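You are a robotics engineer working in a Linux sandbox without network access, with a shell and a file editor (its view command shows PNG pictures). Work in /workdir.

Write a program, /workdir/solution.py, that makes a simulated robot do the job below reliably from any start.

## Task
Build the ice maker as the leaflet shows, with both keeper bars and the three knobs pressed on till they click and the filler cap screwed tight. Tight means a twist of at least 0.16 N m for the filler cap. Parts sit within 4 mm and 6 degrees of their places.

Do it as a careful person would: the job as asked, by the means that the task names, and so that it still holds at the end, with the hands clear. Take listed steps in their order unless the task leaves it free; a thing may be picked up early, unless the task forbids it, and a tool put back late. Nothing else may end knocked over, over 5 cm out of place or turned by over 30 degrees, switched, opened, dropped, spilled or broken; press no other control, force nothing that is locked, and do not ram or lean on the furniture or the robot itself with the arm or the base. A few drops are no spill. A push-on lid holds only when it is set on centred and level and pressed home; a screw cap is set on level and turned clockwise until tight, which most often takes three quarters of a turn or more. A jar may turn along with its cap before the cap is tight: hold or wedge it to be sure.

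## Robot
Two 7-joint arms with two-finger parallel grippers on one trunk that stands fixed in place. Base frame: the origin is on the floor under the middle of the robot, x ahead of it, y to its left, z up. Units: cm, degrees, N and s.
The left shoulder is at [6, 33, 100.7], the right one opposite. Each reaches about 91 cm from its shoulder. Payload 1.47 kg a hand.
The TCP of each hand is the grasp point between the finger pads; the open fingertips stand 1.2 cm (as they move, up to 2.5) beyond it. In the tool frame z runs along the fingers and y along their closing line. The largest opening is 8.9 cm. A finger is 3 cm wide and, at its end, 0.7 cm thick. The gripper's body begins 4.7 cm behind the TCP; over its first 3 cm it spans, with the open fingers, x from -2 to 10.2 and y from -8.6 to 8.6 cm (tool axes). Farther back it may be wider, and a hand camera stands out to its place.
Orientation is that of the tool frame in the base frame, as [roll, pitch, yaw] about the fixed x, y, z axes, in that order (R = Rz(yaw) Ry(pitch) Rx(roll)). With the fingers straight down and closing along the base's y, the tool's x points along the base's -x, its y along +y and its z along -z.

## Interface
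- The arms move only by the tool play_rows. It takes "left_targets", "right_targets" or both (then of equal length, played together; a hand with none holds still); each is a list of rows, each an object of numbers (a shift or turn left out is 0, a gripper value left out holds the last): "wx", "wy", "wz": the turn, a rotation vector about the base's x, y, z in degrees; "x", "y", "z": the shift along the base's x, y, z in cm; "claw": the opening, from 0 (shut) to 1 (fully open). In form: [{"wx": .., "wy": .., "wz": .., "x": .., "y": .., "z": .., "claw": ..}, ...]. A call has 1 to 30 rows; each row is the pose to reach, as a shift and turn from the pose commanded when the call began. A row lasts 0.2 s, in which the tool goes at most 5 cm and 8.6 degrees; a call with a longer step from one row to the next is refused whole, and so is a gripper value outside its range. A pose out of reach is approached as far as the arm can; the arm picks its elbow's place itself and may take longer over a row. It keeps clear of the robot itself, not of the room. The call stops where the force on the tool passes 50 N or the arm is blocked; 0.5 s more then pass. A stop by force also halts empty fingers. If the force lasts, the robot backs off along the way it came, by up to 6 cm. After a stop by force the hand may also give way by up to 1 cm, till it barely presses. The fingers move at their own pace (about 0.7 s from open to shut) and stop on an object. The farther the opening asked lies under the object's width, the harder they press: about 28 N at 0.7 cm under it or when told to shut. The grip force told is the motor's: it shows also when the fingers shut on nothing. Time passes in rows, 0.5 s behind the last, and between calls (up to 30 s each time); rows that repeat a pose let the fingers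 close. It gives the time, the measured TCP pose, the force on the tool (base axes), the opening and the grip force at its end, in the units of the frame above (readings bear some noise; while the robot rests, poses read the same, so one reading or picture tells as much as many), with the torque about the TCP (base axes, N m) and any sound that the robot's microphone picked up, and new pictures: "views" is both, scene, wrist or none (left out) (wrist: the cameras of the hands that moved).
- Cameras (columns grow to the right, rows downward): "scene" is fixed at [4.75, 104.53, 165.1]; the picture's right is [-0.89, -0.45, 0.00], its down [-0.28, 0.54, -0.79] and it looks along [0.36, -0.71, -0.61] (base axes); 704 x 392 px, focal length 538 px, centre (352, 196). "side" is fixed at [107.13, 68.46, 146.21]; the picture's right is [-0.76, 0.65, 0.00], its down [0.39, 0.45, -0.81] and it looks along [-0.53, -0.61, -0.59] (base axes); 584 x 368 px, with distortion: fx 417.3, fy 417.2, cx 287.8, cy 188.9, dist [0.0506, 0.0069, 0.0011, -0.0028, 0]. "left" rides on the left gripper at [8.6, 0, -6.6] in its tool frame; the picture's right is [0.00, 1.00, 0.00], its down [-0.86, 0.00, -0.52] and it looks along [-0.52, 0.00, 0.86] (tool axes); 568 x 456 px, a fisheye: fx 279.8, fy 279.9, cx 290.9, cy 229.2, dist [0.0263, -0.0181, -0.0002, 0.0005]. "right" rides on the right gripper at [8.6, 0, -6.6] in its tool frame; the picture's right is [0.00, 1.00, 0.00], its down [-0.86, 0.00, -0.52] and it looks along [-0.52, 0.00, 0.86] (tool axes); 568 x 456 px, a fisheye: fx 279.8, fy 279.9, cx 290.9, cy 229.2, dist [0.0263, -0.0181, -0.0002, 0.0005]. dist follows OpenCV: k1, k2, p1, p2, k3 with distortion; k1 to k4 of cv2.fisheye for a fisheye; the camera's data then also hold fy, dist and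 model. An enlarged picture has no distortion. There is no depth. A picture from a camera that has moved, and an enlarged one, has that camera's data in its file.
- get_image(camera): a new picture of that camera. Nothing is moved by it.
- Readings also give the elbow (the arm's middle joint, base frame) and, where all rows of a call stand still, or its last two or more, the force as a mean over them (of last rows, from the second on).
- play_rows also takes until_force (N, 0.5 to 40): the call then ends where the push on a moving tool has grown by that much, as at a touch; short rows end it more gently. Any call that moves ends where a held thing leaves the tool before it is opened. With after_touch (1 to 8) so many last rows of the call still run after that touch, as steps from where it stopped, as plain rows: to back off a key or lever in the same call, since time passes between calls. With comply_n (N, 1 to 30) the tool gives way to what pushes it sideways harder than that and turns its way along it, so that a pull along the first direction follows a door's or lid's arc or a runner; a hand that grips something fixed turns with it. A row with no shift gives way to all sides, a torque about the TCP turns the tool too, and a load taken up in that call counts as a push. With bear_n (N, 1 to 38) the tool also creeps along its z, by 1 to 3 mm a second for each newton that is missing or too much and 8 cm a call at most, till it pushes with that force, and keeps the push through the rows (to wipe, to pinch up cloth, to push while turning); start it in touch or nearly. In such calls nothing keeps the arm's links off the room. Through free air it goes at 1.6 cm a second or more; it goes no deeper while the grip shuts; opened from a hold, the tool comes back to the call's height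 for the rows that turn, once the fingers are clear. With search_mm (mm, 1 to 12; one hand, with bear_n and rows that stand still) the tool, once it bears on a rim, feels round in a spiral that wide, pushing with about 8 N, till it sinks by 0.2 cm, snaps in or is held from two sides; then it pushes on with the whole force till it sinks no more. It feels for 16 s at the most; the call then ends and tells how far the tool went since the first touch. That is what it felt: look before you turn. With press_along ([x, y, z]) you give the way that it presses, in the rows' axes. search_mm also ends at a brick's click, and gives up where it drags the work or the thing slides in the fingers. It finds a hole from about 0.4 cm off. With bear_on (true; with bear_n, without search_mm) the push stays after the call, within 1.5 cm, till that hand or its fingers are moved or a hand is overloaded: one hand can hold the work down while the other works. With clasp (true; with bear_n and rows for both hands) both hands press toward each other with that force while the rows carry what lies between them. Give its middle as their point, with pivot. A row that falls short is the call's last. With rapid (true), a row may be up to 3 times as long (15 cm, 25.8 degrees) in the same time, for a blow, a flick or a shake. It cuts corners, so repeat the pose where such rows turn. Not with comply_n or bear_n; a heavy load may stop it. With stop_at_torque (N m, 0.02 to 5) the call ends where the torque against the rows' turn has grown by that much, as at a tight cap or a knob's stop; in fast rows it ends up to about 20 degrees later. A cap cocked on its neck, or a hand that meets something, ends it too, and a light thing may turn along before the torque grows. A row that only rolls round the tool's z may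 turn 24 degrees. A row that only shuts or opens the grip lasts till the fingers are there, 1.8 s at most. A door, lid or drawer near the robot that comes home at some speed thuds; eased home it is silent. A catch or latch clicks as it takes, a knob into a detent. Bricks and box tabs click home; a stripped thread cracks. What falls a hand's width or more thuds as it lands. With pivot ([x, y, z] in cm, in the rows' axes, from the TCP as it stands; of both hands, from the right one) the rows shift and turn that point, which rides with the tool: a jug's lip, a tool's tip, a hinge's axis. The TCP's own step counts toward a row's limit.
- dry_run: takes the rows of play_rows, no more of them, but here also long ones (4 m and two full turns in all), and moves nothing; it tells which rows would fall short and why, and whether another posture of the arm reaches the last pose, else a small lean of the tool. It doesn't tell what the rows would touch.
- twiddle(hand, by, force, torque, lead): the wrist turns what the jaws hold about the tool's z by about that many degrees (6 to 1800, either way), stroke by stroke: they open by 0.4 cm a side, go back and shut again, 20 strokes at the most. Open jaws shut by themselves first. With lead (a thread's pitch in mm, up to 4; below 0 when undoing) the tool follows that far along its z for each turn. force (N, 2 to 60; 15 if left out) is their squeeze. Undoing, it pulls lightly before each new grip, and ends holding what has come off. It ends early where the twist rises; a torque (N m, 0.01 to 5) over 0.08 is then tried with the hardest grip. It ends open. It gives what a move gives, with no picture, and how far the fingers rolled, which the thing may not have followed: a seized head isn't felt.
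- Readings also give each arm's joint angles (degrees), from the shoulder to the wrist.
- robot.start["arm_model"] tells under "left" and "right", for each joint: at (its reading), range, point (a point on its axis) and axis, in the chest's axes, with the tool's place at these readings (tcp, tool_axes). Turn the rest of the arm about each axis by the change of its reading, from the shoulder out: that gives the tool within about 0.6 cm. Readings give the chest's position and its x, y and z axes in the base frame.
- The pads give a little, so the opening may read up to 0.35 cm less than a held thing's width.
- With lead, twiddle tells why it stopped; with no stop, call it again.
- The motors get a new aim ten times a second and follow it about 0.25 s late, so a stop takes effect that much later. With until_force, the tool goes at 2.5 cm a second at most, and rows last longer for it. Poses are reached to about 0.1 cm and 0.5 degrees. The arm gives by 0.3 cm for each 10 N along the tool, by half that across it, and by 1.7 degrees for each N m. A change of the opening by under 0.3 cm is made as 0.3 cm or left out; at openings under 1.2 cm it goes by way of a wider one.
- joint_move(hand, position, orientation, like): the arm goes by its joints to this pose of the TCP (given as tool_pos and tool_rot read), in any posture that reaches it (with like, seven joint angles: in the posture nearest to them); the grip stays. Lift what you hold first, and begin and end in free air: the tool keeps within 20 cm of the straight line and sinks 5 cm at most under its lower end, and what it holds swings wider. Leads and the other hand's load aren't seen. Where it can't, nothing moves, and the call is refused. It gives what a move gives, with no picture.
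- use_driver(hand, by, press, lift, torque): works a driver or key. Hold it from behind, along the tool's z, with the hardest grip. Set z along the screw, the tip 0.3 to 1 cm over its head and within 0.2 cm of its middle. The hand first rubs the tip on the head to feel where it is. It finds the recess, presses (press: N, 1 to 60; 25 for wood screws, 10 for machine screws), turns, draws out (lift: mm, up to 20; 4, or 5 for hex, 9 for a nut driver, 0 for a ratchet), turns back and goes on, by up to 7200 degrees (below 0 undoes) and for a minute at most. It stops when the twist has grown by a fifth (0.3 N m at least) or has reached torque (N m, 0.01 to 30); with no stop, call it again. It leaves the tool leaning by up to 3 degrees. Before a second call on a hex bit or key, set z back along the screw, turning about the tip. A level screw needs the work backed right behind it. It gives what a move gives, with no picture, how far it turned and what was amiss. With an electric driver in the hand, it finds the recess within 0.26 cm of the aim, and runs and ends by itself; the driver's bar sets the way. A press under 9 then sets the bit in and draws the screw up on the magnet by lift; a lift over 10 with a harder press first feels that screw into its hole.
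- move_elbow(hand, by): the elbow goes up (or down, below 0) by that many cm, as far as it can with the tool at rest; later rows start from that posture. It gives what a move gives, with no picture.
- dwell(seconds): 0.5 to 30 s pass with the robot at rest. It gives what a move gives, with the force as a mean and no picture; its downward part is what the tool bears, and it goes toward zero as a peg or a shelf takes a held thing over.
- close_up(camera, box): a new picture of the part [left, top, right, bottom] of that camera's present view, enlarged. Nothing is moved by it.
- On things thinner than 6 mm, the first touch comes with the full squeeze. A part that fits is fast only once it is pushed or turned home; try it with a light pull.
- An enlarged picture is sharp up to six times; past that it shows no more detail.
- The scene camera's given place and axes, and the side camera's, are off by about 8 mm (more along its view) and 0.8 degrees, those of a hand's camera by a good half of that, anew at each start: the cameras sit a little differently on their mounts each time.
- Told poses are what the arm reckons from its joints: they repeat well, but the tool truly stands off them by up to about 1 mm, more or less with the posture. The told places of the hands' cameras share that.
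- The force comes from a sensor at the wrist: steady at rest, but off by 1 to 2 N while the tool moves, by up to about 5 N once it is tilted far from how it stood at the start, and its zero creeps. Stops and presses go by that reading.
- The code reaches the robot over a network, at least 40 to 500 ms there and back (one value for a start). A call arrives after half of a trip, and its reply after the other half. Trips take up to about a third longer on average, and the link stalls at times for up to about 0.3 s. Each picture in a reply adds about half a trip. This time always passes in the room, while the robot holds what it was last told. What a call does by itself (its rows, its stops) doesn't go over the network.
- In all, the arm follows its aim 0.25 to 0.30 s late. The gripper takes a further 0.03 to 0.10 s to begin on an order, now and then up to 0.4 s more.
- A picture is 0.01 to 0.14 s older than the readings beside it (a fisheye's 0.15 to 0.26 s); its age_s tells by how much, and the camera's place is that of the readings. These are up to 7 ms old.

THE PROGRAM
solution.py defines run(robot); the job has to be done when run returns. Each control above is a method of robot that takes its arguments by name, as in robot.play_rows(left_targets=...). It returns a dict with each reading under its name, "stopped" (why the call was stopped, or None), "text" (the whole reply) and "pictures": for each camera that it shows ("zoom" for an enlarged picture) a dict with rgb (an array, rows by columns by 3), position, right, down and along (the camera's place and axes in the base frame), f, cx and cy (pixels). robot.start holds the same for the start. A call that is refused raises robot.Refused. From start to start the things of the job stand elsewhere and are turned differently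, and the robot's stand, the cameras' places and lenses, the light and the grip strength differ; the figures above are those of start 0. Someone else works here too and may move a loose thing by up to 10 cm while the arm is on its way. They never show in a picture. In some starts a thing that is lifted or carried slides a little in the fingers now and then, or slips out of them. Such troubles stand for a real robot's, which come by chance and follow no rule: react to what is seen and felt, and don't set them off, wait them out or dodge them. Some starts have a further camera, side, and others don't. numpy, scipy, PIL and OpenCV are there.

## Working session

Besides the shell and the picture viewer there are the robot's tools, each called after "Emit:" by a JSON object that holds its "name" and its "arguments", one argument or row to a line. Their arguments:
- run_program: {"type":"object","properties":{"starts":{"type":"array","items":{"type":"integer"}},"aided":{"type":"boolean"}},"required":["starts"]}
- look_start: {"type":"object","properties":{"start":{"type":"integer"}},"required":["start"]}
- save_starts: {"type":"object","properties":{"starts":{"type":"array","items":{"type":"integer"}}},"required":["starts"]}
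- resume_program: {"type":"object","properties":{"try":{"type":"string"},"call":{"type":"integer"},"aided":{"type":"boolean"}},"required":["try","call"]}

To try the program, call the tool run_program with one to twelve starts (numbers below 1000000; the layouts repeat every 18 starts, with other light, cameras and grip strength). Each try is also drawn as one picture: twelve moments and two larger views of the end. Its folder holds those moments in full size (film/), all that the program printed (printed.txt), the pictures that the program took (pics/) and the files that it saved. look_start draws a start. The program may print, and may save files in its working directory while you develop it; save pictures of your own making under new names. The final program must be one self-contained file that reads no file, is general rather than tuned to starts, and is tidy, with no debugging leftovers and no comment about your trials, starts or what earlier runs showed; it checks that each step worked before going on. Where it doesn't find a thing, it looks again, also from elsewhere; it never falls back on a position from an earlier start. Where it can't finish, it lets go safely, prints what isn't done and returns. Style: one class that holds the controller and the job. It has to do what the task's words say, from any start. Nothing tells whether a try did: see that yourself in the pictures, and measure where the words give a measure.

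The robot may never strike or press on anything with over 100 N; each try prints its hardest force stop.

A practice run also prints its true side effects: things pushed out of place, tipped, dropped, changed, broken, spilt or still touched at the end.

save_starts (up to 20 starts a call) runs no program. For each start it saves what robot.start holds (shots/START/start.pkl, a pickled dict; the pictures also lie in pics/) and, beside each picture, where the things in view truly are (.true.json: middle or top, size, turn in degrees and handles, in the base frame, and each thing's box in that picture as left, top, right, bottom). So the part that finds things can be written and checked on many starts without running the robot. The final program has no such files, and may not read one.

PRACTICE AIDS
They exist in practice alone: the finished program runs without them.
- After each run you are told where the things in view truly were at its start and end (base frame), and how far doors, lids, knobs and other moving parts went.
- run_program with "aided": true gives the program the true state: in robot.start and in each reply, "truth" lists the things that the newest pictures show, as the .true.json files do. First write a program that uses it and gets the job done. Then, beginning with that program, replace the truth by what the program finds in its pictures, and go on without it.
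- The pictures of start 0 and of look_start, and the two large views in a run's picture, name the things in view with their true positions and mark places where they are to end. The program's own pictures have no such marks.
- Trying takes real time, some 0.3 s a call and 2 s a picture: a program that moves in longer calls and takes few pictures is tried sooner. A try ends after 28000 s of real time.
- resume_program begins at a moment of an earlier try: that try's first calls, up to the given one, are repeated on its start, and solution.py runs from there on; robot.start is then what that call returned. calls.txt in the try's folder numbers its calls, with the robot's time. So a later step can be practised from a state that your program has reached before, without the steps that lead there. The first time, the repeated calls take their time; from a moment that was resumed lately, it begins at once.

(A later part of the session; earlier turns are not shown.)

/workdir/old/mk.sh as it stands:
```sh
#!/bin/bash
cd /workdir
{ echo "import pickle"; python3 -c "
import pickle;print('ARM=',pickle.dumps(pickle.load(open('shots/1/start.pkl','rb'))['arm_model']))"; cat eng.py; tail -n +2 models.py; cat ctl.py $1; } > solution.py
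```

```bash
cd /workdir && ls && wc -l p1_geometry.py p2_vision.py p3_job.py dbg.py && cat mk.sh && cat dbg.py
```

```text
clean.py
ctx.sh
dbg.py
dev.py
ed.py
elb.py
ev.sh
fit1.pkl
geo.py
held.pkl
kin.py
land.py
lc.sh
lg.sh
mk.sh
old
p1_geometry.py
p2_vision.py
p3_job.py
pics
raw.py
ref.py
runs
sheet.py
shots
show_truth.py
sim2.py
sim_elb.py
solution.py
start0
t1.py
t10.py
t11.py
t2.py
t3.py
t4.py
t5.py
t6.py
t7.py
t8.py
t9.py
tl.py
v
  323 p1_geometry.py
  323 p2_vision.py
 1070 p3_job.py
  134 dbg.py
 1850 total
#!/bin/bash
cd /workdir
cat p1_geometry.py p2_vision.py p3_job.py > clean.py
if [ "$1" = final ]; then cp clean.py solution.py; else cat clean.py dbg.py > solution.py; fi
python -c "import solution" && wc -l clean.py


# ======================= DEV ONLY =======================
import pickle, time, functools
LOG=[];PICS=[];CNT=[0]
import builtins
_LF=[]
def print(*a,**k):
    if not _LF: _LF.append(open('log.txt','w'))
    builtins.print(*a,**k,file=_LF[0]);_LF[0].flush()
    if a and isinstance(a[0],str) and a[0][:1] not in (' ','>') or a and str(a[0]).startswith('real'): builtins.print(*[str(x)[:160] for x in a],**k)
NAMES={id(p.shape):p.name for p in (FRAME,DRAWER,TRAY,BAR,KNOB,COVER,STRAINER,CAP)}
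NAMES.update({id(p.shape):p.name+n for p,n in zip(FALLEN,'Up Down 73 141 Side Over SideA SideB Side'.split())})
def _r(a,n=2): return np.round(np.array(a,float),n).tolist()
def _overlay(view,items):
    im=view.image.clip(0,255).astype(np.uint8).copy()
    for sh,m,others in items:
        i=visible_edges(view,sh,m,others)
        if not len(i): continue
        P,T=outline(sh.edges[i],m,view.camera[:3,3]);sl=max(1.1,.04/pixel_size(view,m));n,d,w=nearest_edges(view,P,T,round(2*sl))
        for p,dd,ww in zip(project(view,P),d,w): cv2.circle(im,(int(p[0]*16),int(p[1]*16)),10,(0,255,0) if abs(dd)<sl and ww>.08 else (255,0,0),-1,cv2.LINE_8,4)
    return im[...,::-1]
_fit=fit
def fit(view,shape,guess,spread,others=(),axes=None):
    f=_fit(view,shape,guess,spread,others,axes);name=NAMES.get(id(shape),'asm')
    if f:
        if not hasattr(view,'best'): view.best={}
        k=(name,tuple((f.pose[:2,3]//4).tolist())) if view.wide else name
        if k not in view.best or f.score>view.best[k][0].score: view.best[k]=(f,shape,others)
        if not view.wide and not QUIET[0]: _pf(name,f,guess,view)
    elif not view.wide and not QUIET[0]: print('    fit',name,'None')
    return f
QUIET=[0]
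def _pf(name,f,guess,view):
    print('    fit#%d %s at %s %s moved %s %s a%.2f n%d t%.2f k%s s%.2f'%(view.n,name,_r(f.pose[:3,3]),_r(turn_of(f.pose),1),_r(f.pose[:3,3]-guess[:3,3]),_r(turn_of(f.pose@inv(guess)),1),f.agreement,f.count,f.tint,None if f.key is None else round(f.key,2),f.score))
_mv=make_view
def make_view(picture,tool,mount,opening):
    v=_mv(picture,tool,mount,opening);CNT[0]+=1;v.n=CNT[0];v.wide=False;v.pic=picture;v.mount=mount;PICS.append(v);return v
class Proxy:
    def __init__(s,robot): s.r=robot;s.start=robot.start;s.Refused=robot.Refused;s.truth=None;s.n=0
    def __getattr__(s,name):
        def call(**kw):
            s.n+=1
            drop=name=='play_rows' and DROP[0] is not None
            if drop:
                key=[k for k in kw if k.endswith('targets')][0];rows=kw[key];k=2+int(DROP[0]*(len(rows)-2));rows=rows[:k+2];rows[min(k,len(rows)-1)]=dict(rows[min(k,len(rows)-1)],claw=DROP[1]);kw[key]=rows;DROP[0]=None
            try: r=getattr(s.r,name)(**kw)
            except s.Refused as e:
                print('  REFUSED',name,str(e)[:300]);raise
            if drop:
                print('  DROP at row',k,r['text'].count('thud'));r=s.r.play_rows(**{key:[{'claw':0}]});r['stopped']='the held thing left the tool (emulated)'
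            if name=='close_up': s.truth=r.get('truth');return r
            h=kw.get('hand') or ('right' if 'right_targets' in kw else 'left')
            extra=[l[:150] for l in r['text'].split('\n') if not l.startswith(('left_','right_','chest','t:')) and 'joints allow' not in l and 'stops so far' not in l]
            opt={k:v for k,v in kw.items() if k in('until_force','bear_n','search_mm','stop_at_torque')}
            print('   c%d %s %s %s %s F%s T%s w%.2f q%s e%s t%.0f %s %s'%(s.n,name[:5],h[0],_r(r[h+'_tool_pos']),_r(r[h+'_tool_rot'],1),_r(r[h+'_contact_force'],1),r[h+'_torque'],r[h+'_gripper_width'],[int(a) for a in r[h+'_joint angles']],[int(a) for a in r[h+'_elbow'][1:]],r['t'],opt or '',extra or '') if True else '')
            return r
        return call
J=IceMakerJob
def wrap(name,after=None,quiet=False):
    f=getattr(J,name)
    @functools.wraps(f)
    def g(self,*a,**k):
        if not quiet: print('>',name,*[x.name if hasattr(x,'name') else _r(x[:3,3],1)+[round(yaw_of(x))] if isinstance(x,np.ndarray) and x.shape==(4,4) else '' for x in a])
        r=f(self,*a,**k)
        if after: after(self,r,*a)
        return r
    setattr(J,name,g)
for n in 'lift_frame_to bring aim examine find_frame put_back check_seat push_drawer_home recover screw_cap tip_over'.split(): wrap(n)
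def _ov(self,v,*a): v.wide=True
wrap('overview',_ov,True)
def _lk(self,v,*a):
    v.left_at=self.left_at
    v.truth=self.robot.truth;v.hand=a[0];v.frame=self.frame;v.held=self.held and (self.held.part.name,self.held.pose.copy());v.built=[(p.name,s) for p,s in self.built]
    if v.truth and TRUTH: print('    truth#%d'%v.n,[(t['name'].split()[-1],t['centre'],t['yaw'],t['tilt']) for t in v.truth if 'centre' in t and norm(vec(*t['centre'])-np.mean(a[1],axis=0))<7 and 'board' not in t['name']])
wrap('look',_lk,True)
wrap('spot',lambda s,r,v,p,*c: print('  spot#%d'%v.n,[(NAMES[id(t.part.shape)],_r(t.pose[:3,3],1),round(yaw_of(t.pose)),round(float(t.score),2)) for t in r]),True)
wrap('calibrate',lambda s,r,h,a: print('  CAL',h,_r((inv(CAMERA_MOUNT)@s.mounts[h])[:3,3],3),_r(turn_of(inv(CAMERA_MOUNT)@s.mounts[h]),3),'frame',_r(s.frame[:3,3],3),round(yaw_of(s.frame),2)))
def _sv(s,r): print('  edge',s.edge,'wood',s.wood,'frame',_r(s.frame[:3,3]),yaw_of(s.frame));cv2.imwrite('map.png',(s.bare*160+s.seen*80).astype(np.uint8).T[::-1,::-1])
wrap('survey',_sv)
wrap('faces_right',lambda s,r,v: print('  faces_right',r),True)
wrap('lower',lambda s,r,*a: print('  LOWER rest %.2f'%r,'rel',_r((inv(s.frame)@s.held_pose())[:3,3])),True)
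wrap('press_home',lambda s,r,*a: print('  PRESS',r),True)
wrap('measure_held',lambda s,r,v: print('  HELD',_r(s.held.pose[:3,3]),_r(turn_of(s.held.pose),1)),True)
_me=J.measure
def _measure(self,view,part,guess):
    QUIET[0]=1;r=_me(self,view,part,guess);QUIET[0]=0;name=NAMES[id(part.shape)]
    if not view.wide:
        if r: _pf(name,r,guess,view)
        elif name in getattr(view,'best',{}) and self.left_at is None: print('    REJECTED',end='');_pf(name,view.best[name][0],guess,view)
    return r
J.measure=_measure
_ls=least_squares
def least_squares(*a,**k):
    r=_ls(*a,**k);print('  cal cost %.1f'%r.cost);return r
TRUTH=True
DROP=[None,0];P_DROP=0.6;TUMBLE=True
_carry=J.carry
def carry(self,*a):
    import zlib
    if not hasattr(self,'rng'): self.rng=np.random.default_rng(zlib.crc32(self.robot.start['pictures']['scene']['rgb'].tobytes()));self.drops={};self.tumbled=set()
    p=self.held.part;k=(p.name,len(self.built));up=p is UPRIGHT[p.name]
    if TUMBLE and up and not p.is_long and k not in self.tumbled:
        self.tumbled.add(k);place=self.vacant[self.rng.integers(len(self.vacant))]
        az=np.degrees(np.arctan2(place[1]+33,place[0]-6))
        g=downward(place+7*Z,180+az+self.rng.uniform(-30,30),70)@self.held.pose
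        _carry(self,g);self.move_held(shifted(g,(place[2]+3.5-g[2,3])*Z));self.set_opening('right',p.width+2);self.move('right',shifted(self.tool('right'),5*Z));self.set_opening('right',0);print('  TUMBLED')
        raise RuntimeError('tumbled')
    if p is not FRAME and up and self.drops.get(k,0)<(2 if p.is_long else 1) and self.rng.random()<P_DROP:
        self.drops[k]=self.drops.get(k,0)+1;DROP[:]=self.rng.random(),min(1,(p.width+2)/FULL_OPENING)
    return _carry(self,*a)
J.carry=carry
_grasp=J.grasp;FLIPPED=set()
def grasp(self,part,lying,grip):
    if TUMBLE and (part is FALLEN[2] or part is FALLEN[4]) and part.name not in FLIPPED:
        FLIPPED.add(part.name);print('  FLIPPING')
        part,lying,grip=self.plan_grip(part,lying@pose(turn=Z*180),None)
    return _grasp(self,part,lying,grip)
J.grasp=grasp
_install=J.install
def install(self,part,insert):
    try: _install(self,part,insert)
    except RuntimeError as e:
        if not (P_DROP or TUMBLE) or part is DRAWER: raise
        print('SKIPPED',e);self.left_at=None
J.install=install
def run(robot):
    t=time.time();job=J(Proxy(robot))
    try: job.run()
    finally:
        for v in PICS:
            cv2.imwrite('f%03d.jpg'%v.n,_overlay(v,[(sh,f.pose,o) for f,sh,o in getattr(v,'best',{}).values() if not v.wide or f.agreement>.5]),[1,92])
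        pickle.dump([dict(n=v.n,pic=dict(v.pic,rgb=cv2.imencode('.png',v.pic['rgb'])[1]),tool=v.tool,mount=v.mount,opening=v.opening,truth=v.truth,hand=v.hand,frame=v.frame,held=v.held,built=v.built,left_at=v.left_at,wide=v.wide,best={k:f.pose for k,(f,_,_) in getattr(v,'best',{}).items()}) for v in PICS],open('views.pkl','wb'))
        print('real %.0f s, cpu %.0f s, pictures %d, calls %d'%(time.time()-t,time.process_time(),CNT[0],job.robot.n))
```

```bash
cd /workdir && cat p1_geometry.py
```

```text
"""Builds the ice maker: drawer, trays, keeper bars, knobs, cover, strainer and filler cap.

Every part has an edge model, which is searched for and fitted in the pictures of the hand
cameras. Poses are 4x4 matrices; units are cm, degrees and N.
"""
from types import SimpleNamespace as Record

import cv2
import numpy as np
from scipy.optimize import least_squares
from scipy.spatial.transform import Rotation

# ---------------------------------------------------------------------------- geometry

X, Y, Z = np.eye(3)
inv = np.linalg.inv
norm = np.linalg.norm


def vec(*values):
    return np.array(values, float)


def unit(v):
    return v / np.maximum(norm(v, axis=-1, keepdims=True), 1e-9)


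def pose(place=(0, 0, 0), turn=(0, 0, 0)):
    """The pose (or stack of poses) with this place and rotation vector."""
    place, turn = np.broadcast_arrays(np.array(place, float), np.array(turn, float))
    m = np.zeros(place.shape[:-1] + (4, 4))
    m[..., :3, :3] = Rotation.from_rotvec(turn.copy(), degrees=True).as_matrix()
    m[..., :3, 3] = place
    m[..., 3, 3] = 1
    return m


def turn_of(m):
    return Rotation.from_matrix(m[:3, :3]).as_rotvec(degrees=True)


def yaw_of(m):
    return np.degrees(np.arctan2(m[1, 0], m[0, 0]))


def heading_of(tool):
    return np.degrees(np.arctan2(-tool[0, 1], tool[1, 1]))


def angle_between(u, v):
    return np.degrees(np.arccos(np.clip(unit(u) @ unit(v), -1, 1)))


def carried(m, points):
    return np.asarray(points, float) @ m[:3, :3].T + m[:3, 3]


def shifted(m, shift):
    return pose(shift) @ m


def raised_to(m, height):
    return shifted(m, Z * max(0, height - m[2, 3]))


def levelled(m, height=None):
    return pose((*m[:2, 3], m[2, 3] if height is None else height), Z * yaw_of(m))


def spun(m, yaw):
    """The pose turned about the upright through its own place."""
    return pose(m[:3, 3], Z * yaw) @ shifted(m, -m[:3, 3])


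def gap(a, b):
    """Distance and angle between two poses."""
    return norm(a[:3, 3] - b[:3, 3]), norm(turn_of(b @ inv(a)))


def is_near(a, b, distance, angle):
    return all(np.less(gap(a, b), (distance, angle)))


def between(a, b, share):
    m = pose(turn=turn_of(b @ inv(a)) * share) @ a
    m[:3, 3] = a[:3, 3] + (b[:3, 3] - a[:3, 3]) * share
    return m


def downward(place, heading, lean=0):
    """A tool pose, fingers down, with the camera looking toward `heading`.

    A positive lean tips the fingers toward the side that the camera rides on.
    """
    return pose(place, Z * heading) @ pose(turn=Y * (180 + lean))


def rectangle(x0, x1, y0, y1, z=0):
    """Points about a centimetre apart that fill a level rectangle."""
    xs, ys = (np.linspace(a, b, round(b - a) + 1) for a, b in ((x0, x1), (y0, y1)))
    return vec(*[(x, y, z) for x in xs for y in ys])


def swivel(joints):
    """How far (radians) the elbow is swung from upright round the line from shoulder to wrist."""
    along = unit(joints[4] - joints[0])
    up, elbow = unit(Z - along * along[2]), joints[3] - joints[0]
    return np.arctan2(elbow @ np.cross(up, along), elbow @ up)


# ---------------------------------------------------------------------------- part models
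# An edge point is a row (place, tangent, bulge). With a bulge it stands for the outline of a
# rod of that radius round the place. A solid is a convex set of rows (normal, offset).

def line(a, b, bulge=0.0, pitch=0.25):
    a, b = vec(*a), vec(*b)
    n = max(1, int(norm(b - a) / pitch + 0.4))
    places = a + (b - a) * ((np.arange(n) + 0.5) / n)[:, None]
    return np.c_[places, np.tile(unit(b - a), (n, 1)), np.full(n, bulge)]


def rod(a, b, radius, pitch=0.25):
    return np.r_[line(a, b, radius, pitch), line(a, b, -radius, pitch)]


def ring(centre, radius, axis=Z, n=32):
    u = unit(np.cross(axis, X if abs(axis[0]) < 0.5 else Y))
    v = np.cross(axis, u)
    a = (np.arange(n)[:, None] + 0.5) * 2 * np.pi / n
    return np.c_[vec(*centre) + radius * (np.cos(a) * u + np.sin(a) * v),
                 np.cos(a) * v - np.sin(a) * u, np.zeros(n)]


def rim(hx, hy, z, corner, bulges=(0,)):
    """The four sides of a level rectangle, short of its corners. A bulge above 0 is outward."""
    sides = [((s * hx, s * (corner - hy), z), (s * hx, s * (hy - corner), z)) for s in (-1, 1)]
    sides += [((s * (hx - corner), s * hy, z), (s * (corner - hx), s * hy, z)) for s in (-1, 1)]
    return np.concatenate([line(a, b, bulge) for a, b in sides for bulge in bulges])


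def box(x0, x1, y0, y1, z0, z1):
    corners = vec((x0, y0, z0), (x1, y1, z1))
    return np.c_[np.r_[np.eye(3), -np.eye(3)], np.r_[corners.max(0), -corners.min(0)]]


def drum(a, b, radius):
    a, b = vec(*a), vec(*b)
    axis = unit(b - a)
    normals = ring((0, 0, 0), 1, axis, 16)[:, :3]
    return np.r_[np.c_[normals, normals @ a + 0.98 * radius],
                 [np.r_[axis, axis @ b], np.r_[-axis, -axis @ a]]]


def model(edges, solids, colour, marks, key=(), halo=0.0):
    """`marks` are points that show the colour, and `halo` is a distance from the middle at which
    it does not show. `key` edges tell which way round a part lies."""
    rows = np.concatenate([*edges, *key])
    is_key = np.arange(len(rows)) >= sum(len(e) for e in edges)
    return Record(edges=rows, key=is_key, solids=solids, colour=colour, halo=halo,
                  marks=np.concatenate(marks)[:, :3])


def frame_model():
    """Origin under the middle; the drawer opening faces -y."""
    edges, marks = [], []
    solids = [box(-10.6, 10.6, -6.2, 7, 0, 0.5), box(-10.6, 10.6, 6.6, 7, 0, 7.9)]
    for s in (-1, 1):
        solids += [box(s * 10.2, s * 10.6, -7, 7, 0, 12),
                   box(-10.6, 10.6, s * 5.6, s * 7, 5.4, 7.9)]
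        edges += [line((s * x, -6.8, z), (s * x, 6.8, z))
                  for x, z in ((10.6, 12), (10.2, 12), (10.6, 0))]
        edges += [line((-10.2, s * 5.6, 5.4), (10.2, s * 5.6, 5.4)),
                  line((-10.6, s * 7, 0), (10.6, s * 7, 0))]
        marks += [line((-9, s * 6.3, 7), (9, s * 6.3, 7), pitch=2)]
        for t in (-1, 1):
            edges += [line((s * 10.6, t * 7, 0.2), (s * 10.6, t * 7, 11.7)),
                      line((s * 10.2, t * 7, 9.5), (s * 10.2, t * 7, 11.7)),
                      rod((t * 3.3, s * 6.3, 9.3), (t * 3.3, s * 6.3, 9.85), 0.3, 0.15)]
            for a, b in ((0.68, 5.92), (7.28, 10.2)):
                solids.append(box(t * a, t * b, s * 5.6, s * 7, 7.9, 9.2))
                edges += [line((t * (a + 0.1), s * y, 9.2), (t * (b - 0.1), s * y, 9.2))
                          for y in (5.6, 7)]
            for x in (-6.6, 0, 6.6):
                edges.append(line((x + t * 0.68, s * 5.7, 9.2), (x + t * 0.68, s * 6.9, 9.2)))
                edges += [line((x + t * 0.43, s * y, 8.1), (x + t * 0.43, s * y, 8.9))
                          for y in (5.6, 7)]
    edges.append(line((-10.2, -7, 5.4), (10.2, -7, 5.4)))
    return model(edges, solids, "plain", marks)


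def drawer_model():
    """Origin under the middle of the bin; the handle is at -y."""
    handle = [rod((s * 2.39, -7.89, 1.6), (s * 2.39, -7.89, 2.7), 0.1) for s in (-1, 1)]
    for z in (1.4, 2.95):
        handle.append(rod((-2.1, -7.89, z), (2.1, -7.89, z), 0.1))
        handle += [rod((s * 2.39, -7.6, z), (s * 2.39, -6.75, z), 0.1) for s in (-1, 1)]
    solids = [box(-2.49, 2.49, -7.89, -6.6, 1.4, 2.95), box(-2.39, 2.39, -7.99, -6.6, 1.4, 2.95),
              box(-2.39, 2.39, -7.89, -6.6, 1.3, 3.05)]
    edges = [rim(9.98, 6.59, 4.35, 0.8), rim(9.7, 6.31, 4.3, 0.5), rim(9.72, 6.37, 0.23, 0.8)]
    return model(edges, solids, "blue", [line((-2, -7.4, 2.6), (2, -7.4, 2.6), pitch=0.5)], handle)


def tray_model():
    """Origin under the middle of the cups; the long shaft points to -y."""
    lip = rim(2.715, 5.22, 2.12, 0.7, (0.095, -0.095))
    edges = [lip[abs(lip[:, 0]) > 0.8], rim(2.35, 4.8, 0.05, 0.6, (0.1,)),
             rod((0, -7, 1.77), (0, -5.75, 1.77), 0.4), rod((0, 5.75, 1.77), (0, 6.8, 1.77), 0.4),
             ring((0, 6.92, 1.77), 0.37, Y, 10), rod((0, -2.2, 3.32), (0, 2.2, 3.32), 0.21)]
    for s in (-1, 1):
        edges += [rod((0, s * 2.3, 2.35), (0, s * 2.3, 3.15), 0.21),
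                  rod((0, s * 2.8, 1.98), (0, s * 4.8, 1.98), 0.21),
                  ring((0, s * 5.42, 1.77), 0.68, Y, 12)]
        edges += [rod((s * 0.45, y, 1.95), (s * 2.2, y, 1.95), 0.13) for y in (-2.6, 0, 2.6)]
    key = [rod((0, -9, 1.77), (0, -7.3, 1.77), 0.4), ring((0, -9.18, 1.77), 0.37, Y, 10)]
    solids = [box(-2.5, 2.5, -4.9, 4.9, 0.1, 1), box(-2.63, 2.63, -5.13, 5.13, 1, 1.76),
              box(-0.17, 0.17, -2.4, 2.4, 0, 3.36), box(-0.17, 0.17, -5.3, 5.3, 0, 2),
              drum((0, -9.18, 1.77), (0, -5.3, 1.77), 0.4),
              drum((0, 5.3, 1.77), (0, 6.92, 1.77), 0.4)]
    marks = [line((x, -4, 1.5), (x, 4, 1.5), pitch=2) for x in (-1.5, 1.5)]
    marks.append(line((0, -9, 1.77), (0, -7.2, 1.77), pitch=0.4))
    return model(edges, solids, "blue", marks, key)


def bar_model():
    """Origin under the middle; the bar runs along x and its holes along z."""
    edges = [rim(10.02, 0.72, z, 0.15) for z in (0.05, 1.18)]
    edges += [line((x, y, 0.1), (x, y, 1.1)) for x in (-10.02, 10.02) for y in (-0.72, 0.72)]
    return model(edges, [box(-10.02, 10.02, -0.72, 0.72, 0.05, 1.18)], "plain",
                 [line((-9.6, 0, 0.8), (9.6, 0, 0.8), pitch=2.2)],
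                 [ring((x, 0, 1.18), 0.32, Z, 12) for x in (-3.3, 3.3)])


def knob_model():
    """Origin in the middle; the bore opens toward +y."""
    edges = [rod((0, -0.6, 0), (0, 0.9, 0), 1.38, 0.12), ring((0, -0.9, 0), 1.38, Y),
             ring((0, -1.1, 0), 1.18, Y), ring((0, 1.11, 0), 1.37, Y)]
    solids = [drum((0, -0.9, 0), (0, 1.11, 0), 1.38), drum((0, -1.1, 0), (0, 1.1, 0), 1.17)]
    return model(edges, solids, "blue", [ring((0, y, 0), 0.7, Y, 4) for y in (-0.5, 0.5)],
                 [ring((0, 1.11, 0), 0.61, Y, 16)], halo=2.2)


def cover_model():
    """Origin in the middle of the skirt's lower edge."""
    edges = [rim(10.73, 7.13, 1.8, 0.6, (0.285,)), rim(11, 7.4, 0, 0.7),
             rod((0, 0, 2.3), (0, 0, 3.7), 2.1), ring((0, 0, 4), 2.09)]
    solids = [box(-11, 11, -7.4, 7.4, 0, 1.8), box(-10.73, 10.73, -7.13, 7.13, 0, 2.08),
              drum((0, 0, 2), (0, 0, 4), 2.09)]
    return model(edges, solids, "plain", [ring((0, 0, 2), 5.5, Z, 10)], [ring((0, 0, 4), 1.64)])


def strainer_model():
    """Origin under the basket; the stem points up."""
    edges = [ring((0, 0, 1.73), 1.97, Z, 64), ring((0, 0, 1.5), 1.97, Z, 40),
             ring((0, 0, 1.73), 1.34, Z, 40), ring((0, 0, 0.1), 1.55, Z, 48),
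             rod((0, 0, 0.3), (0, 0, 1.4), 1.55, 0.15)]
    key = [rod((0, 0, 1.8), (0, 0, 2.8), 0.51, 0.15), ring((0, 0, 2.94), 0.46, Z, 16)]
    solids = [drum((0, 0, 1.5), (0, 0, 1.73), 1.97), drum((0, 0, 0.1), (0, 0, 1.73), 1.55),
              drum((0, 0, 1.73), (0, 0, 2.94), 0.48)]
    return model(edges, solids, "green", [ring((0, 0, 1.7), 1.65, Z, 10)], key)


def cap_model():
    """Origin in the middle of the open end."""
    edges = [rod((0, 0, 0.3), (0, 0, 2.6), 2.5, 0.15), ring((0, 0, 0), 2.5, Z, 48),
             ring((0, 0, 2.86), 2.5, Z, 48), ring((0, 0, 3.08), 2.31, Z, 48)]
    solids = [drum((0, 0, 0), (0, 0, 2.86), 2.5), drum((0, 0, 0), (0, 0, 3.08), 2.31)]
    return model(edges, solids, "blue", [ring((0, 0, 2.5), 1.8, Z, 10)], halo=3.6)


def placed(shape, m):
    """The model of a part that lies at this pose."""
    edges = np.c_[carried(m, shape.edges[:, :3]), shape.edges[:, 3:6] @ m[:3, :3].T,
                  shape.edges[:, 6]]
    solids = [(solid * (1, 1, 1, -1)) @ inv(m) * (1, 1, 1, -1) for solid in shape.solids]
    return model([edges[~shape.key]], solids, shape.colour, [carried(m, shape.marks)],
                 [edges[shape.key]], shape.halo)


def joined(members, fillers=()):
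    """One model from several; the first gives the colour, and fillers only hide."""
    solids = [solid for member in [*members, *fillers] for solid in member.solids]
    return model([member.edges for member in members], solids, members[0].colour,
                 [members[0].marks])


# ---------------------------------------------------------------------------- the hand

FULL_OPENING = 8.9
CAMERA_MOUNT = pose((8.6, 0, -6.6), Y * -31.1) @ pose(turn=Z * 90)


def fingertip(opening):
    """How far the fingertips stand beyond the TCP."""
    return 2.5 - 1.3 * (opening / FULL_OPENING) ** 2.5


def hand_solids(opening):
    """What hides things from the hand's own camera, in tool axes."""
    half, tip = opening / 2, fingertip(opening)
    solids = [box(-2, 2.6, -4.5, 4.5, -9, -4.7)]
    for s in (-1, 1):
        solids += [box(-1.5, 1.5, s * half, s * (half + 0.75), -3, tip),
                   box(-1.5, 1.5, s * half, s * (half + 1.3), -3, tip - 1.8),
                   box(-1.8, 1.8, s * half, s * (half + 2.8), -5, tip - 4)]
    return solids


def hand_outline(opening, closed):
    """Points over the hand's leading faces, in tool axes, that must stay clear while it grips."""
    half, tip, body = opening / 2, fingertip(closed), 6.6 + opening / 4.5
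    side = np.r_[rectangle(-1.5, 1.5, half, half + 0.8, tip),
                 rectangle(-1.5, 1.5, half + 1.3, half + 1.3, tip - 2),
                 rectangle(-1.8, 1.8, half + 2.6, half + 2.6, -2)]
    return np.r_[side, side * (1, -1, 1), rectangle(-2, 2, -body, body, -4.7),
                 rectangle(3, 5, -4.5, 4.5, -4.7), rectangle(6, 10.2, -2.5, 2.5, -4.7),
                 rectangle(11.5, 11.5, -2.5, 2.5, -7)]


def clearance(points, solids):
    return min((points @ s[:, :3].T - s[:, 3]).max(1).min() for s in solids)
```

```bash
cd /workdir && cat p2_vision.py
```

```text
# ---------------------------------------------------------------------------- vision

BINS = 8  # edge directions told apart; one more map holds a colour


def make_view(picture, tool, mount, opening):
    image = cv2.GaussianBlur(picture["rgb"].astype(np.float32), (0, 0), 0.7)
    grain = np.median(contrast(image[:, 1:] - image[:, :-1], image[:, 1:]))
    return Record(image=image, f=picture["f"], centre=vec(picture["cx"], picture["cy"]),
                  tool=tool, camera=tool @ mount, opening=opening,
                  faint=max(0.006, 1.2 * grain))


def project(view, points):
    local = (points - view.camera[:3, 3]) @ view.camera[:3, :3]
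    return view.centre + view.f * local[..., :2] / np.maximum(local[..., 2:], 1e-3)


def sample(image, pixels):
    pixels = pixels.astype(np.float32)
    return cv2.remap(image, pixels[..., 0], pixels[..., 1], cv2.INTER_LINEAR,
                     borderMode=cv2.BORDER_REPLICATE)


def contrast(change, colour):
    return norm(change, axis=-1) / (norm(colour, axis=-1) + 60)


def blueness(image):
    return (image[..., 2] - image[..., 0]) / (image[..., 2] + image[..., 0] + 10)


def has_colour(image, colour):
    """How well each pixel shows the colour, from 0 to 1."""
    red, green, blue = np.moveaxis(image, -1, 0)
    if colour == "blue":
        level = (blueness(image) - 0.1) / 0.1
    elif colour == "green":
        level = ((green - np.maximum(red, blue)) / (green + 10) - 0.08) / 0.1
    else:
        level = (0.24 - abs(blueness(image))) / 0.08
    return np.clip(level, 0, 1)


def feature_maps(image, colour):
    """Edge strength by direction of the edge's normal, and the colour, each from 0 to 1."""
    gx, gy = cv2.Sobel(image, -1, 1, 0) / 8, cv2.Sobel(image, -1, 0, 1) / 8
    u = cv2.GaussianBlur((gx * gx - gy * gy).sum(2), (0, 0), 0.7)
    v = cv2.GaussianBlur((2 * gx * gy).sum(2), (0, 0), 0.7)
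    size = np.hypot(u, v) + 1e-6
    strength = size / (norm(image, axis=2) + 60) ** 2
    strength = strength / (strength + 0.02 ** 2)
    maps = [strength * np.clip((u * np.cos(a) + v * np.sin(a)) / size, 0, 1) ** 2
            for a in np.arange(BINS) * 2 * np.pi / BINS]
    return np.array(maps + [has_colour(image, colour)], np.float32)


def direction_bin(tangent):
    normal = np.arctan2(tangent[..., 0], -tangent[..., 1])
    return np.round(normal * BINS / np.pi).astype(int) % BINS


def widened(maps, radius):
    """The maps made tolerant of a shift by this many pixels."""
    radius = max(1, round(radius))
    disc = cv2.getStructuringElement(cv2.MORPH_ELLIPSE, (2 * radius + 1,) * 2)
    edges = [cv2.GaussianBlur(cv2.dilate(m, disc), (0, 0), 0.7 * radius) for m in maps[:BINS]]
    return np.array(edges + [cv2.GaussianBlur(maps[BINS], (0, 0), 0.7 * radius)])


def hidden(points, eye, solids, grow):
    """Which points have one of the solids, grown by that much, between them and the eye."""
    out = np.zeros(len(points), bool)
    for solid in solids:
        room = solid[:, 3] + grow - points @ solid[:, :3].T
        rate = (eye - points) @ solid[:, :3].T
        t = room / np.where(abs(rate) < 1e-9, 1e-9, rate)
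        enter = np.where(rate < 0, t, 0).max(1)
        out |= enter < np.where(rate >= 0, t, 1).min(1).clip(None, 1)
    return out


def in_sight(view, points, blockers):
    """Which points are in the picture and not behind the hand or a (solids, pose, grow)."""
    eye = view.camera[:3, 3]
    pixels = project(view, points)
    seen = ((pixels > 4) & (pixels < vec(*view.image.shape[1::-1]) - 5)).all(1)
    for solids, m, grow in [(hand_solids(view.opening), view.tool, 0.12), *blockers]:
        back = inv(m)
        seen[seen] = ~hidden(carried(back, points[seen]), carried(back, eye), solids, grow)
    return seen


def outline(edges, m, eye):
    """Places and tangents of a model's edge points as they show from the eye."""
    places, tangents, bulge = carried(m, edges[:, :3]), edges[:, 3:6] @ m[:3, :3].T, edges[:, 6:]
    toward = eye - places
    toward -= tangents * (toward * tangents).sum(1, keepdims=True)
    distance = norm(toward, axis=1, keepdims=True) + 1e-9
    toward /= distance
    sine = np.clip(bulge / distance, -0.9, 0.9)
    offset = np.cross(tangents, toward) * np.sqrt(1 - sine ** 2) + toward * sine
    return places + bulge * offset, tangents


def visible_edges(view, shape, m, others):
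    eye = view.camera[:3, 3]
    places, tangents = outline(shape.edges, m, eye)
    blockers = [(shape.solids, m, -0.04)] + [(o.solids, at, 0.05) for o, at in others]
    across = abs((unit(places - eye) * tangents).sum(1)) < 0.93
    return np.flatnonzero(across & in_sight(view, places, blockers))


def visible_marks(view, shape, m, others):
    marks = carried(m, shape.marks)
    return marks[in_sight(view, marks, [(o.solids, at, 0.05) for o, at in others])]


def nearest_edges(view, places, tangents, reach):
    """For each model point its normal in the picture, the offset of the edge along that normal
    (pixels, within reach) and that edge's strength."""
    pixels = project(view, places)
    along = unit(project(view, places + 0.01 * tangents) - pixels)
    normals = along[:, ::-1] * (-1, 1)
    offsets = np.arange(-reach - 1, reach + 1.01, 0.5)
    rays = pixels[:, None] + offsets[None, :, None] * normals[:, None]
    profile = sum(sample(view.image, rays + k * along[:, None]) for k in (-1.5, 0, 1.5)) / 3
    slope = contrast(profile[:, 2:] - profile[:, :-2], profile[:, 1:-1])
    before, here, after = slope[:, :-2], slope[:, 1:-1], slope[:, 2:]
    strength = np.clip(here / view.faint - 1, 0, None)
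    strength = strength / (strength + 4) * ((here > before) & (here >= after))
    offsets = offsets[2:-2]
    best = np.arange(len(places)), (strength * np.exp(-1.4 * (offsets / reach) ** 2)).argmax(1)
    a, b, c = before[best], here[best], after[best]
    fine = 0.25 * np.clip((a - c) / np.minimum(a - 2 * b + c, -1e-9), -1, 1)
    return normals, offsets[best[1]] + fine, strength[best]


def pixel_size(view, m):
    """Centimetres to a pixel at a pose's place."""
    return max(6, (m[:3, 3] - view.camera[:3, 3]) @ view.camera[:3, 2]) / view.f


def displaced(guess, axes, offset):
    """The guess (or a stack) shifted along and turned about these axes by six numbers."""
    return axes @ pose(offset[..., :3], offset[..., 3:]) @ inv(axes) @ guess


def rough_offsets(view, shape, guess, spread, axes, others):
    """A few likely offsets from the guess, by a random search that narrows in rounds."""
    index = visible_edges(view, shape, guess, others)
    if len(index) < 12:
        return []
    random = np.random.default_rng(0)
    places, tangents = outline(shape.edges[random.permutation(index)[:140]], guess,
                               view.camera[:3, 3])
    layer = direction_bin(project(view, places + 0.01 * tangents) - project(view, places))
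    marks = visible_marks(view, shape, guess, others)
    weights = np.r_[np.full(len(places), 1 / len(places)),
                    np.full(len(marks), 0.3 / max(1, len(marks)))]
    layer = np.r_[layer, np.full(len(marks), BINS)]
    points = carried(inv(guess), np.r_[places, marks])
    half = cv2.resize(view.image, None, fx=0.5, fy=0.5, interpolation=cv2.INTER_AREA)
    maps = feature_maps(half, shape.colour)
    lever = np.sqrt((norm(places - axes[:3, 3], axis=1) ** 2).mean())
    per_cm = np.repeat([1, np.degrees(1 / lever)], 3)

    def scores(offsets, tolerant):
        poses = displaced(guess, axes, offsets)
        moved = points @ poses[:, :3, :3].transpose(0, 2, 1) + poses[:, None, :3, 3]
        pixels = np.clip(project(view, moved) / 2 + 0.25, 0, vec(*half.shape[1::-1]) - 1)
        columns, rows = np.moveaxis(pixels.astype(int), -1, 0)
        prior = 0.01 * ((offsets / spread) ** 2).sum(1)
        return tolerant[layer, rows, columns] @ weights - prior

    offsets = random.normal(size=(3000, 6)) * spread
    offsets[0] = 0
    for tolerance in (0.2, 0.12, 0.06):
        tolerant = widened(maps, tolerance / pixel_size(view, guess) / 2)
        for _ in range(2):
            best = offsets[np.argsort(-scores(offsets, tolerant))[:40]]
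            step = np.minimum(0.5 * spread, tolerance * per_cm)
            children = np.repeat(best, 20, axis=0) + random.normal(size=(800, 6)) * step
            offsets = np.r_[best, children]
    kept = []
    for offset in best:
        if all(norm((offset - other) / per_cm) > 0.25 for other in kept):
            kept.append(offset)
    return kept[:3]


def polish(view, shape, guess, spread, axes, others, offset):
    """Least-squares fit of the model's edges to the picture's, and how well they then agree."""
    eye = view.camera[:3, 3]
    size = pixel_size(view, guess)
    slack = max(1.1, 0.04 / size)
    for step, reach in enumerate(np.array([5, 4, 3, 2.5, 2, 2, 2]) * slack):
        m = displaced(guess, axes, offset)
        if step % 3 == 0:
            index = visible_edges(view, shape, m, others)
            if len(index) < 12:
                return None
        places, tangents = outline(shape.edges[index], m, eye)
        normals, miss, strength = nearest_edges(view, places, tangents, round(reach))
        pixels = project(view, places)
        pull = np.stack([((project(view, places + 1e-4 * e) - pixels) * normals).sum(1) / 1e-4
                         for e in np.eye(3)], 1)
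        twist = np.radians(np.cross(places - carried(axes, offset[:3]), pull))
        jacobian = np.c_[pull @ axes[:3, :3], twist @ axes[:3, :3]]
        weight = strength / (1 + (miss / (0.3 * reach)) ** 2)
        weight *= min(1, 40 / (weight.sum() + 1e-9)) / (0.5 * slack) ** 2
        certainty = jacobian.T @ (jacobian * weight[:, None])
        offset = offset + np.linalg.solve(certainty + np.diag(spread ** -2),
                                          jacobian.T @ (weight * miss) - offset / spread ** 2)
    m = displaced(guess, axes, offset)
    agrees = (abs(miss) < slack) & (strength > 0.08)
    key = agrees[shape.key[index]].mean() if shape.key[index].sum() > 5 else None
    marks = visible_marks(view, shape, m, others)
    tint = has_colour(sample(view.image, project(view, marks)[None]), shape.colour).mean() \
        if len(marks) else 1.0
    if shape.halo:
        middle = carried(m, shape.marks.mean(0))
        halo = project(view, ring(middle, shape.halo, unit(eye - middle), 12)[:, :3])
        tint -= has_colour(sample(view.image, halo[None]), shape.colour).mean()
    match = agrees.sum() / (len(index) + 10) - 0.005 * ((offset / spread) ** 2).sum()
    return Record(pose=m, offset=offset, agreement=agrees.mean(), count=len(index), tint=tint,
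                  key=key, certainty=certainty, match=match,
                  score=match + 0.3 * tint + 0.1 * (key or 0))


def best_of(fits):
    return max(filter(None, fits), key=lambda found: found.score, default=None)


def favoured(*fits):
    """The first of the fits, unless the edges of a later one match clearly better."""
    best = None
    for found in filter(None, fits):
        if best is None or found.match > best.match + 0.05:
            best = found
    return best


def fit(view, shape, guess, spread, others=(), axes=None):
    """The best fit of a model near a guess, or None if too little of it is in sight.

    `spread` tells how far off the guess may be: three shifts along and three turns about `axes`
    (the base's axes at the guess's place unless given). `others` are (model, pose) in the way.
    """
    axes = pose(guess[:3, 3]) if axes is None else axes
    spread = vec(*spread)

    def best_from(offsets):
        return best_of(polish(view, shape, guess, spread, axes, others, o) for o in offsets)

    best = best_from(rough_offsets(view, shape, guess, spread, axes, others))
    if best is None or not 0.4 < best.agreement < 0.9:
        return best
    nudges = np.diag(np.minimum(spread, 0.12))[np.argsort(-spread[:3], kind="stable")[:2]]
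    return best_of([best, best_from(best.offset + np.r_[nudges, -nudges])])


def table_grid(centre, radius, height, cell):
    """Points of a level square grid: rows run along y and columns along x."""
    steps = np.arange(-radius, radius, cell)
    x, y = np.meshgrid(centre[0] + steps, centre[1] + steps)
    return np.dstack([x, y, np.full_like(x, height)])


def scan(view, shape, rest, centre, radius, yaws, count):
    """The likeliest poses of a part that lies as `rest` does, at any place and of these yaws.

    The picture is laid out flat at each height at which the model has level edges, and the
    model's points are summed there for all places at once.
    """
    cell, margin = 0.25, 56
    places, tangents = outline(shape.edges, rest, rest[:3, 3] + Z * 60)
    back = inv(rest)
    usable = ~hidden(carried(back, places), carried(back, rest[:3, 3] + Z * 60), shape.solids,
                     -0.04) & (abs(tangents[:, 2]) < 0.7)
    index = np.random.default_rng(0).permutation(np.flatnonzero(usable))[:110]
    marks = carried(rest, shape.marks)
    points = np.r_[places[index], marks] - rest[:3, 3] * (1, 1, 0)
    weights = np.r_[np.full(len(index), 1 / len(index)), np.full(len(marks), 0.4 / len(marks))]
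    if shape.halo:
        points = np.r_[points, ring(points[len(index):].mean(0), shape.halo, Z, 12)[:, :3]]
        weights = np.r_[weights, np.full(12, -0.05)]
    heights = np.round(points[:, 2])
    maps = {}
    for height in np.unique(heights):
        grid = table_grid(centre, radius, points[heights == height, 2].mean(), cell / 2)
        pixels = project(view, grid)
        inside = ((pixels > 0) & (pixels < view.image.shape[1::-1])).all(2)
        layers = widened(feature_maps(sample(view.image, pixels), shape.colour), 1) * inside
        maps[height] = np.pad(layers[:, ::2, ::2], ((0, 0), (margin,) * 2, (margin,) * 2))
    grid = grid[::2, ::2]
    n = len(grid)
    best, best_yaw = np.zeros((n, n), np.float32), np.zeros((n, n))
    for yaw in yaws:
        spin = pose(turn=Z * yaw)
        cells = np.round(carried(spin, points)[:, :2] / cell).astype(int) + margin
        layers = np.r_[direction_bin(carried(spin, tangents[index])),
                       np.full(len(points) - len(index), BINS)]
        total = np.zeros((n, n), np.float32)
        for (column, row), height, layer, weight in zip(cells, heights, layers, weights):
            cv2.scaleAdd(maps[height][layer, row:row + n, column:column + n], weight, total, total)
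        best_yaw[total > best] = yaw
        best = np.maximum(best, total)
    peaks = np.argwhere((best == cv2.dilate(best, np.ones((13, 13)))) & (best > 0.5))
    peaks = sorted(map(tuple, peaks), key=lambda peak: -best[peak])[:count]
    level = shifted(rest, rest[:3, 3] * (-1, -1, 0))
    return [pose(grid[peak] * (1, 1, 0), Z * best_yaw[peak]) @ level for peak in peaks]


def distinct(things, apart):
    """The records by falling score, without those that lie this near to a better one."""
    kept = []
    for thing in sorted(things, key=lambda t: -t.score):
        if all(norm((thing.pose - other.pose)[:2, 3]) > apart for other in kept):
            kept.append(thing)
    return kept
```

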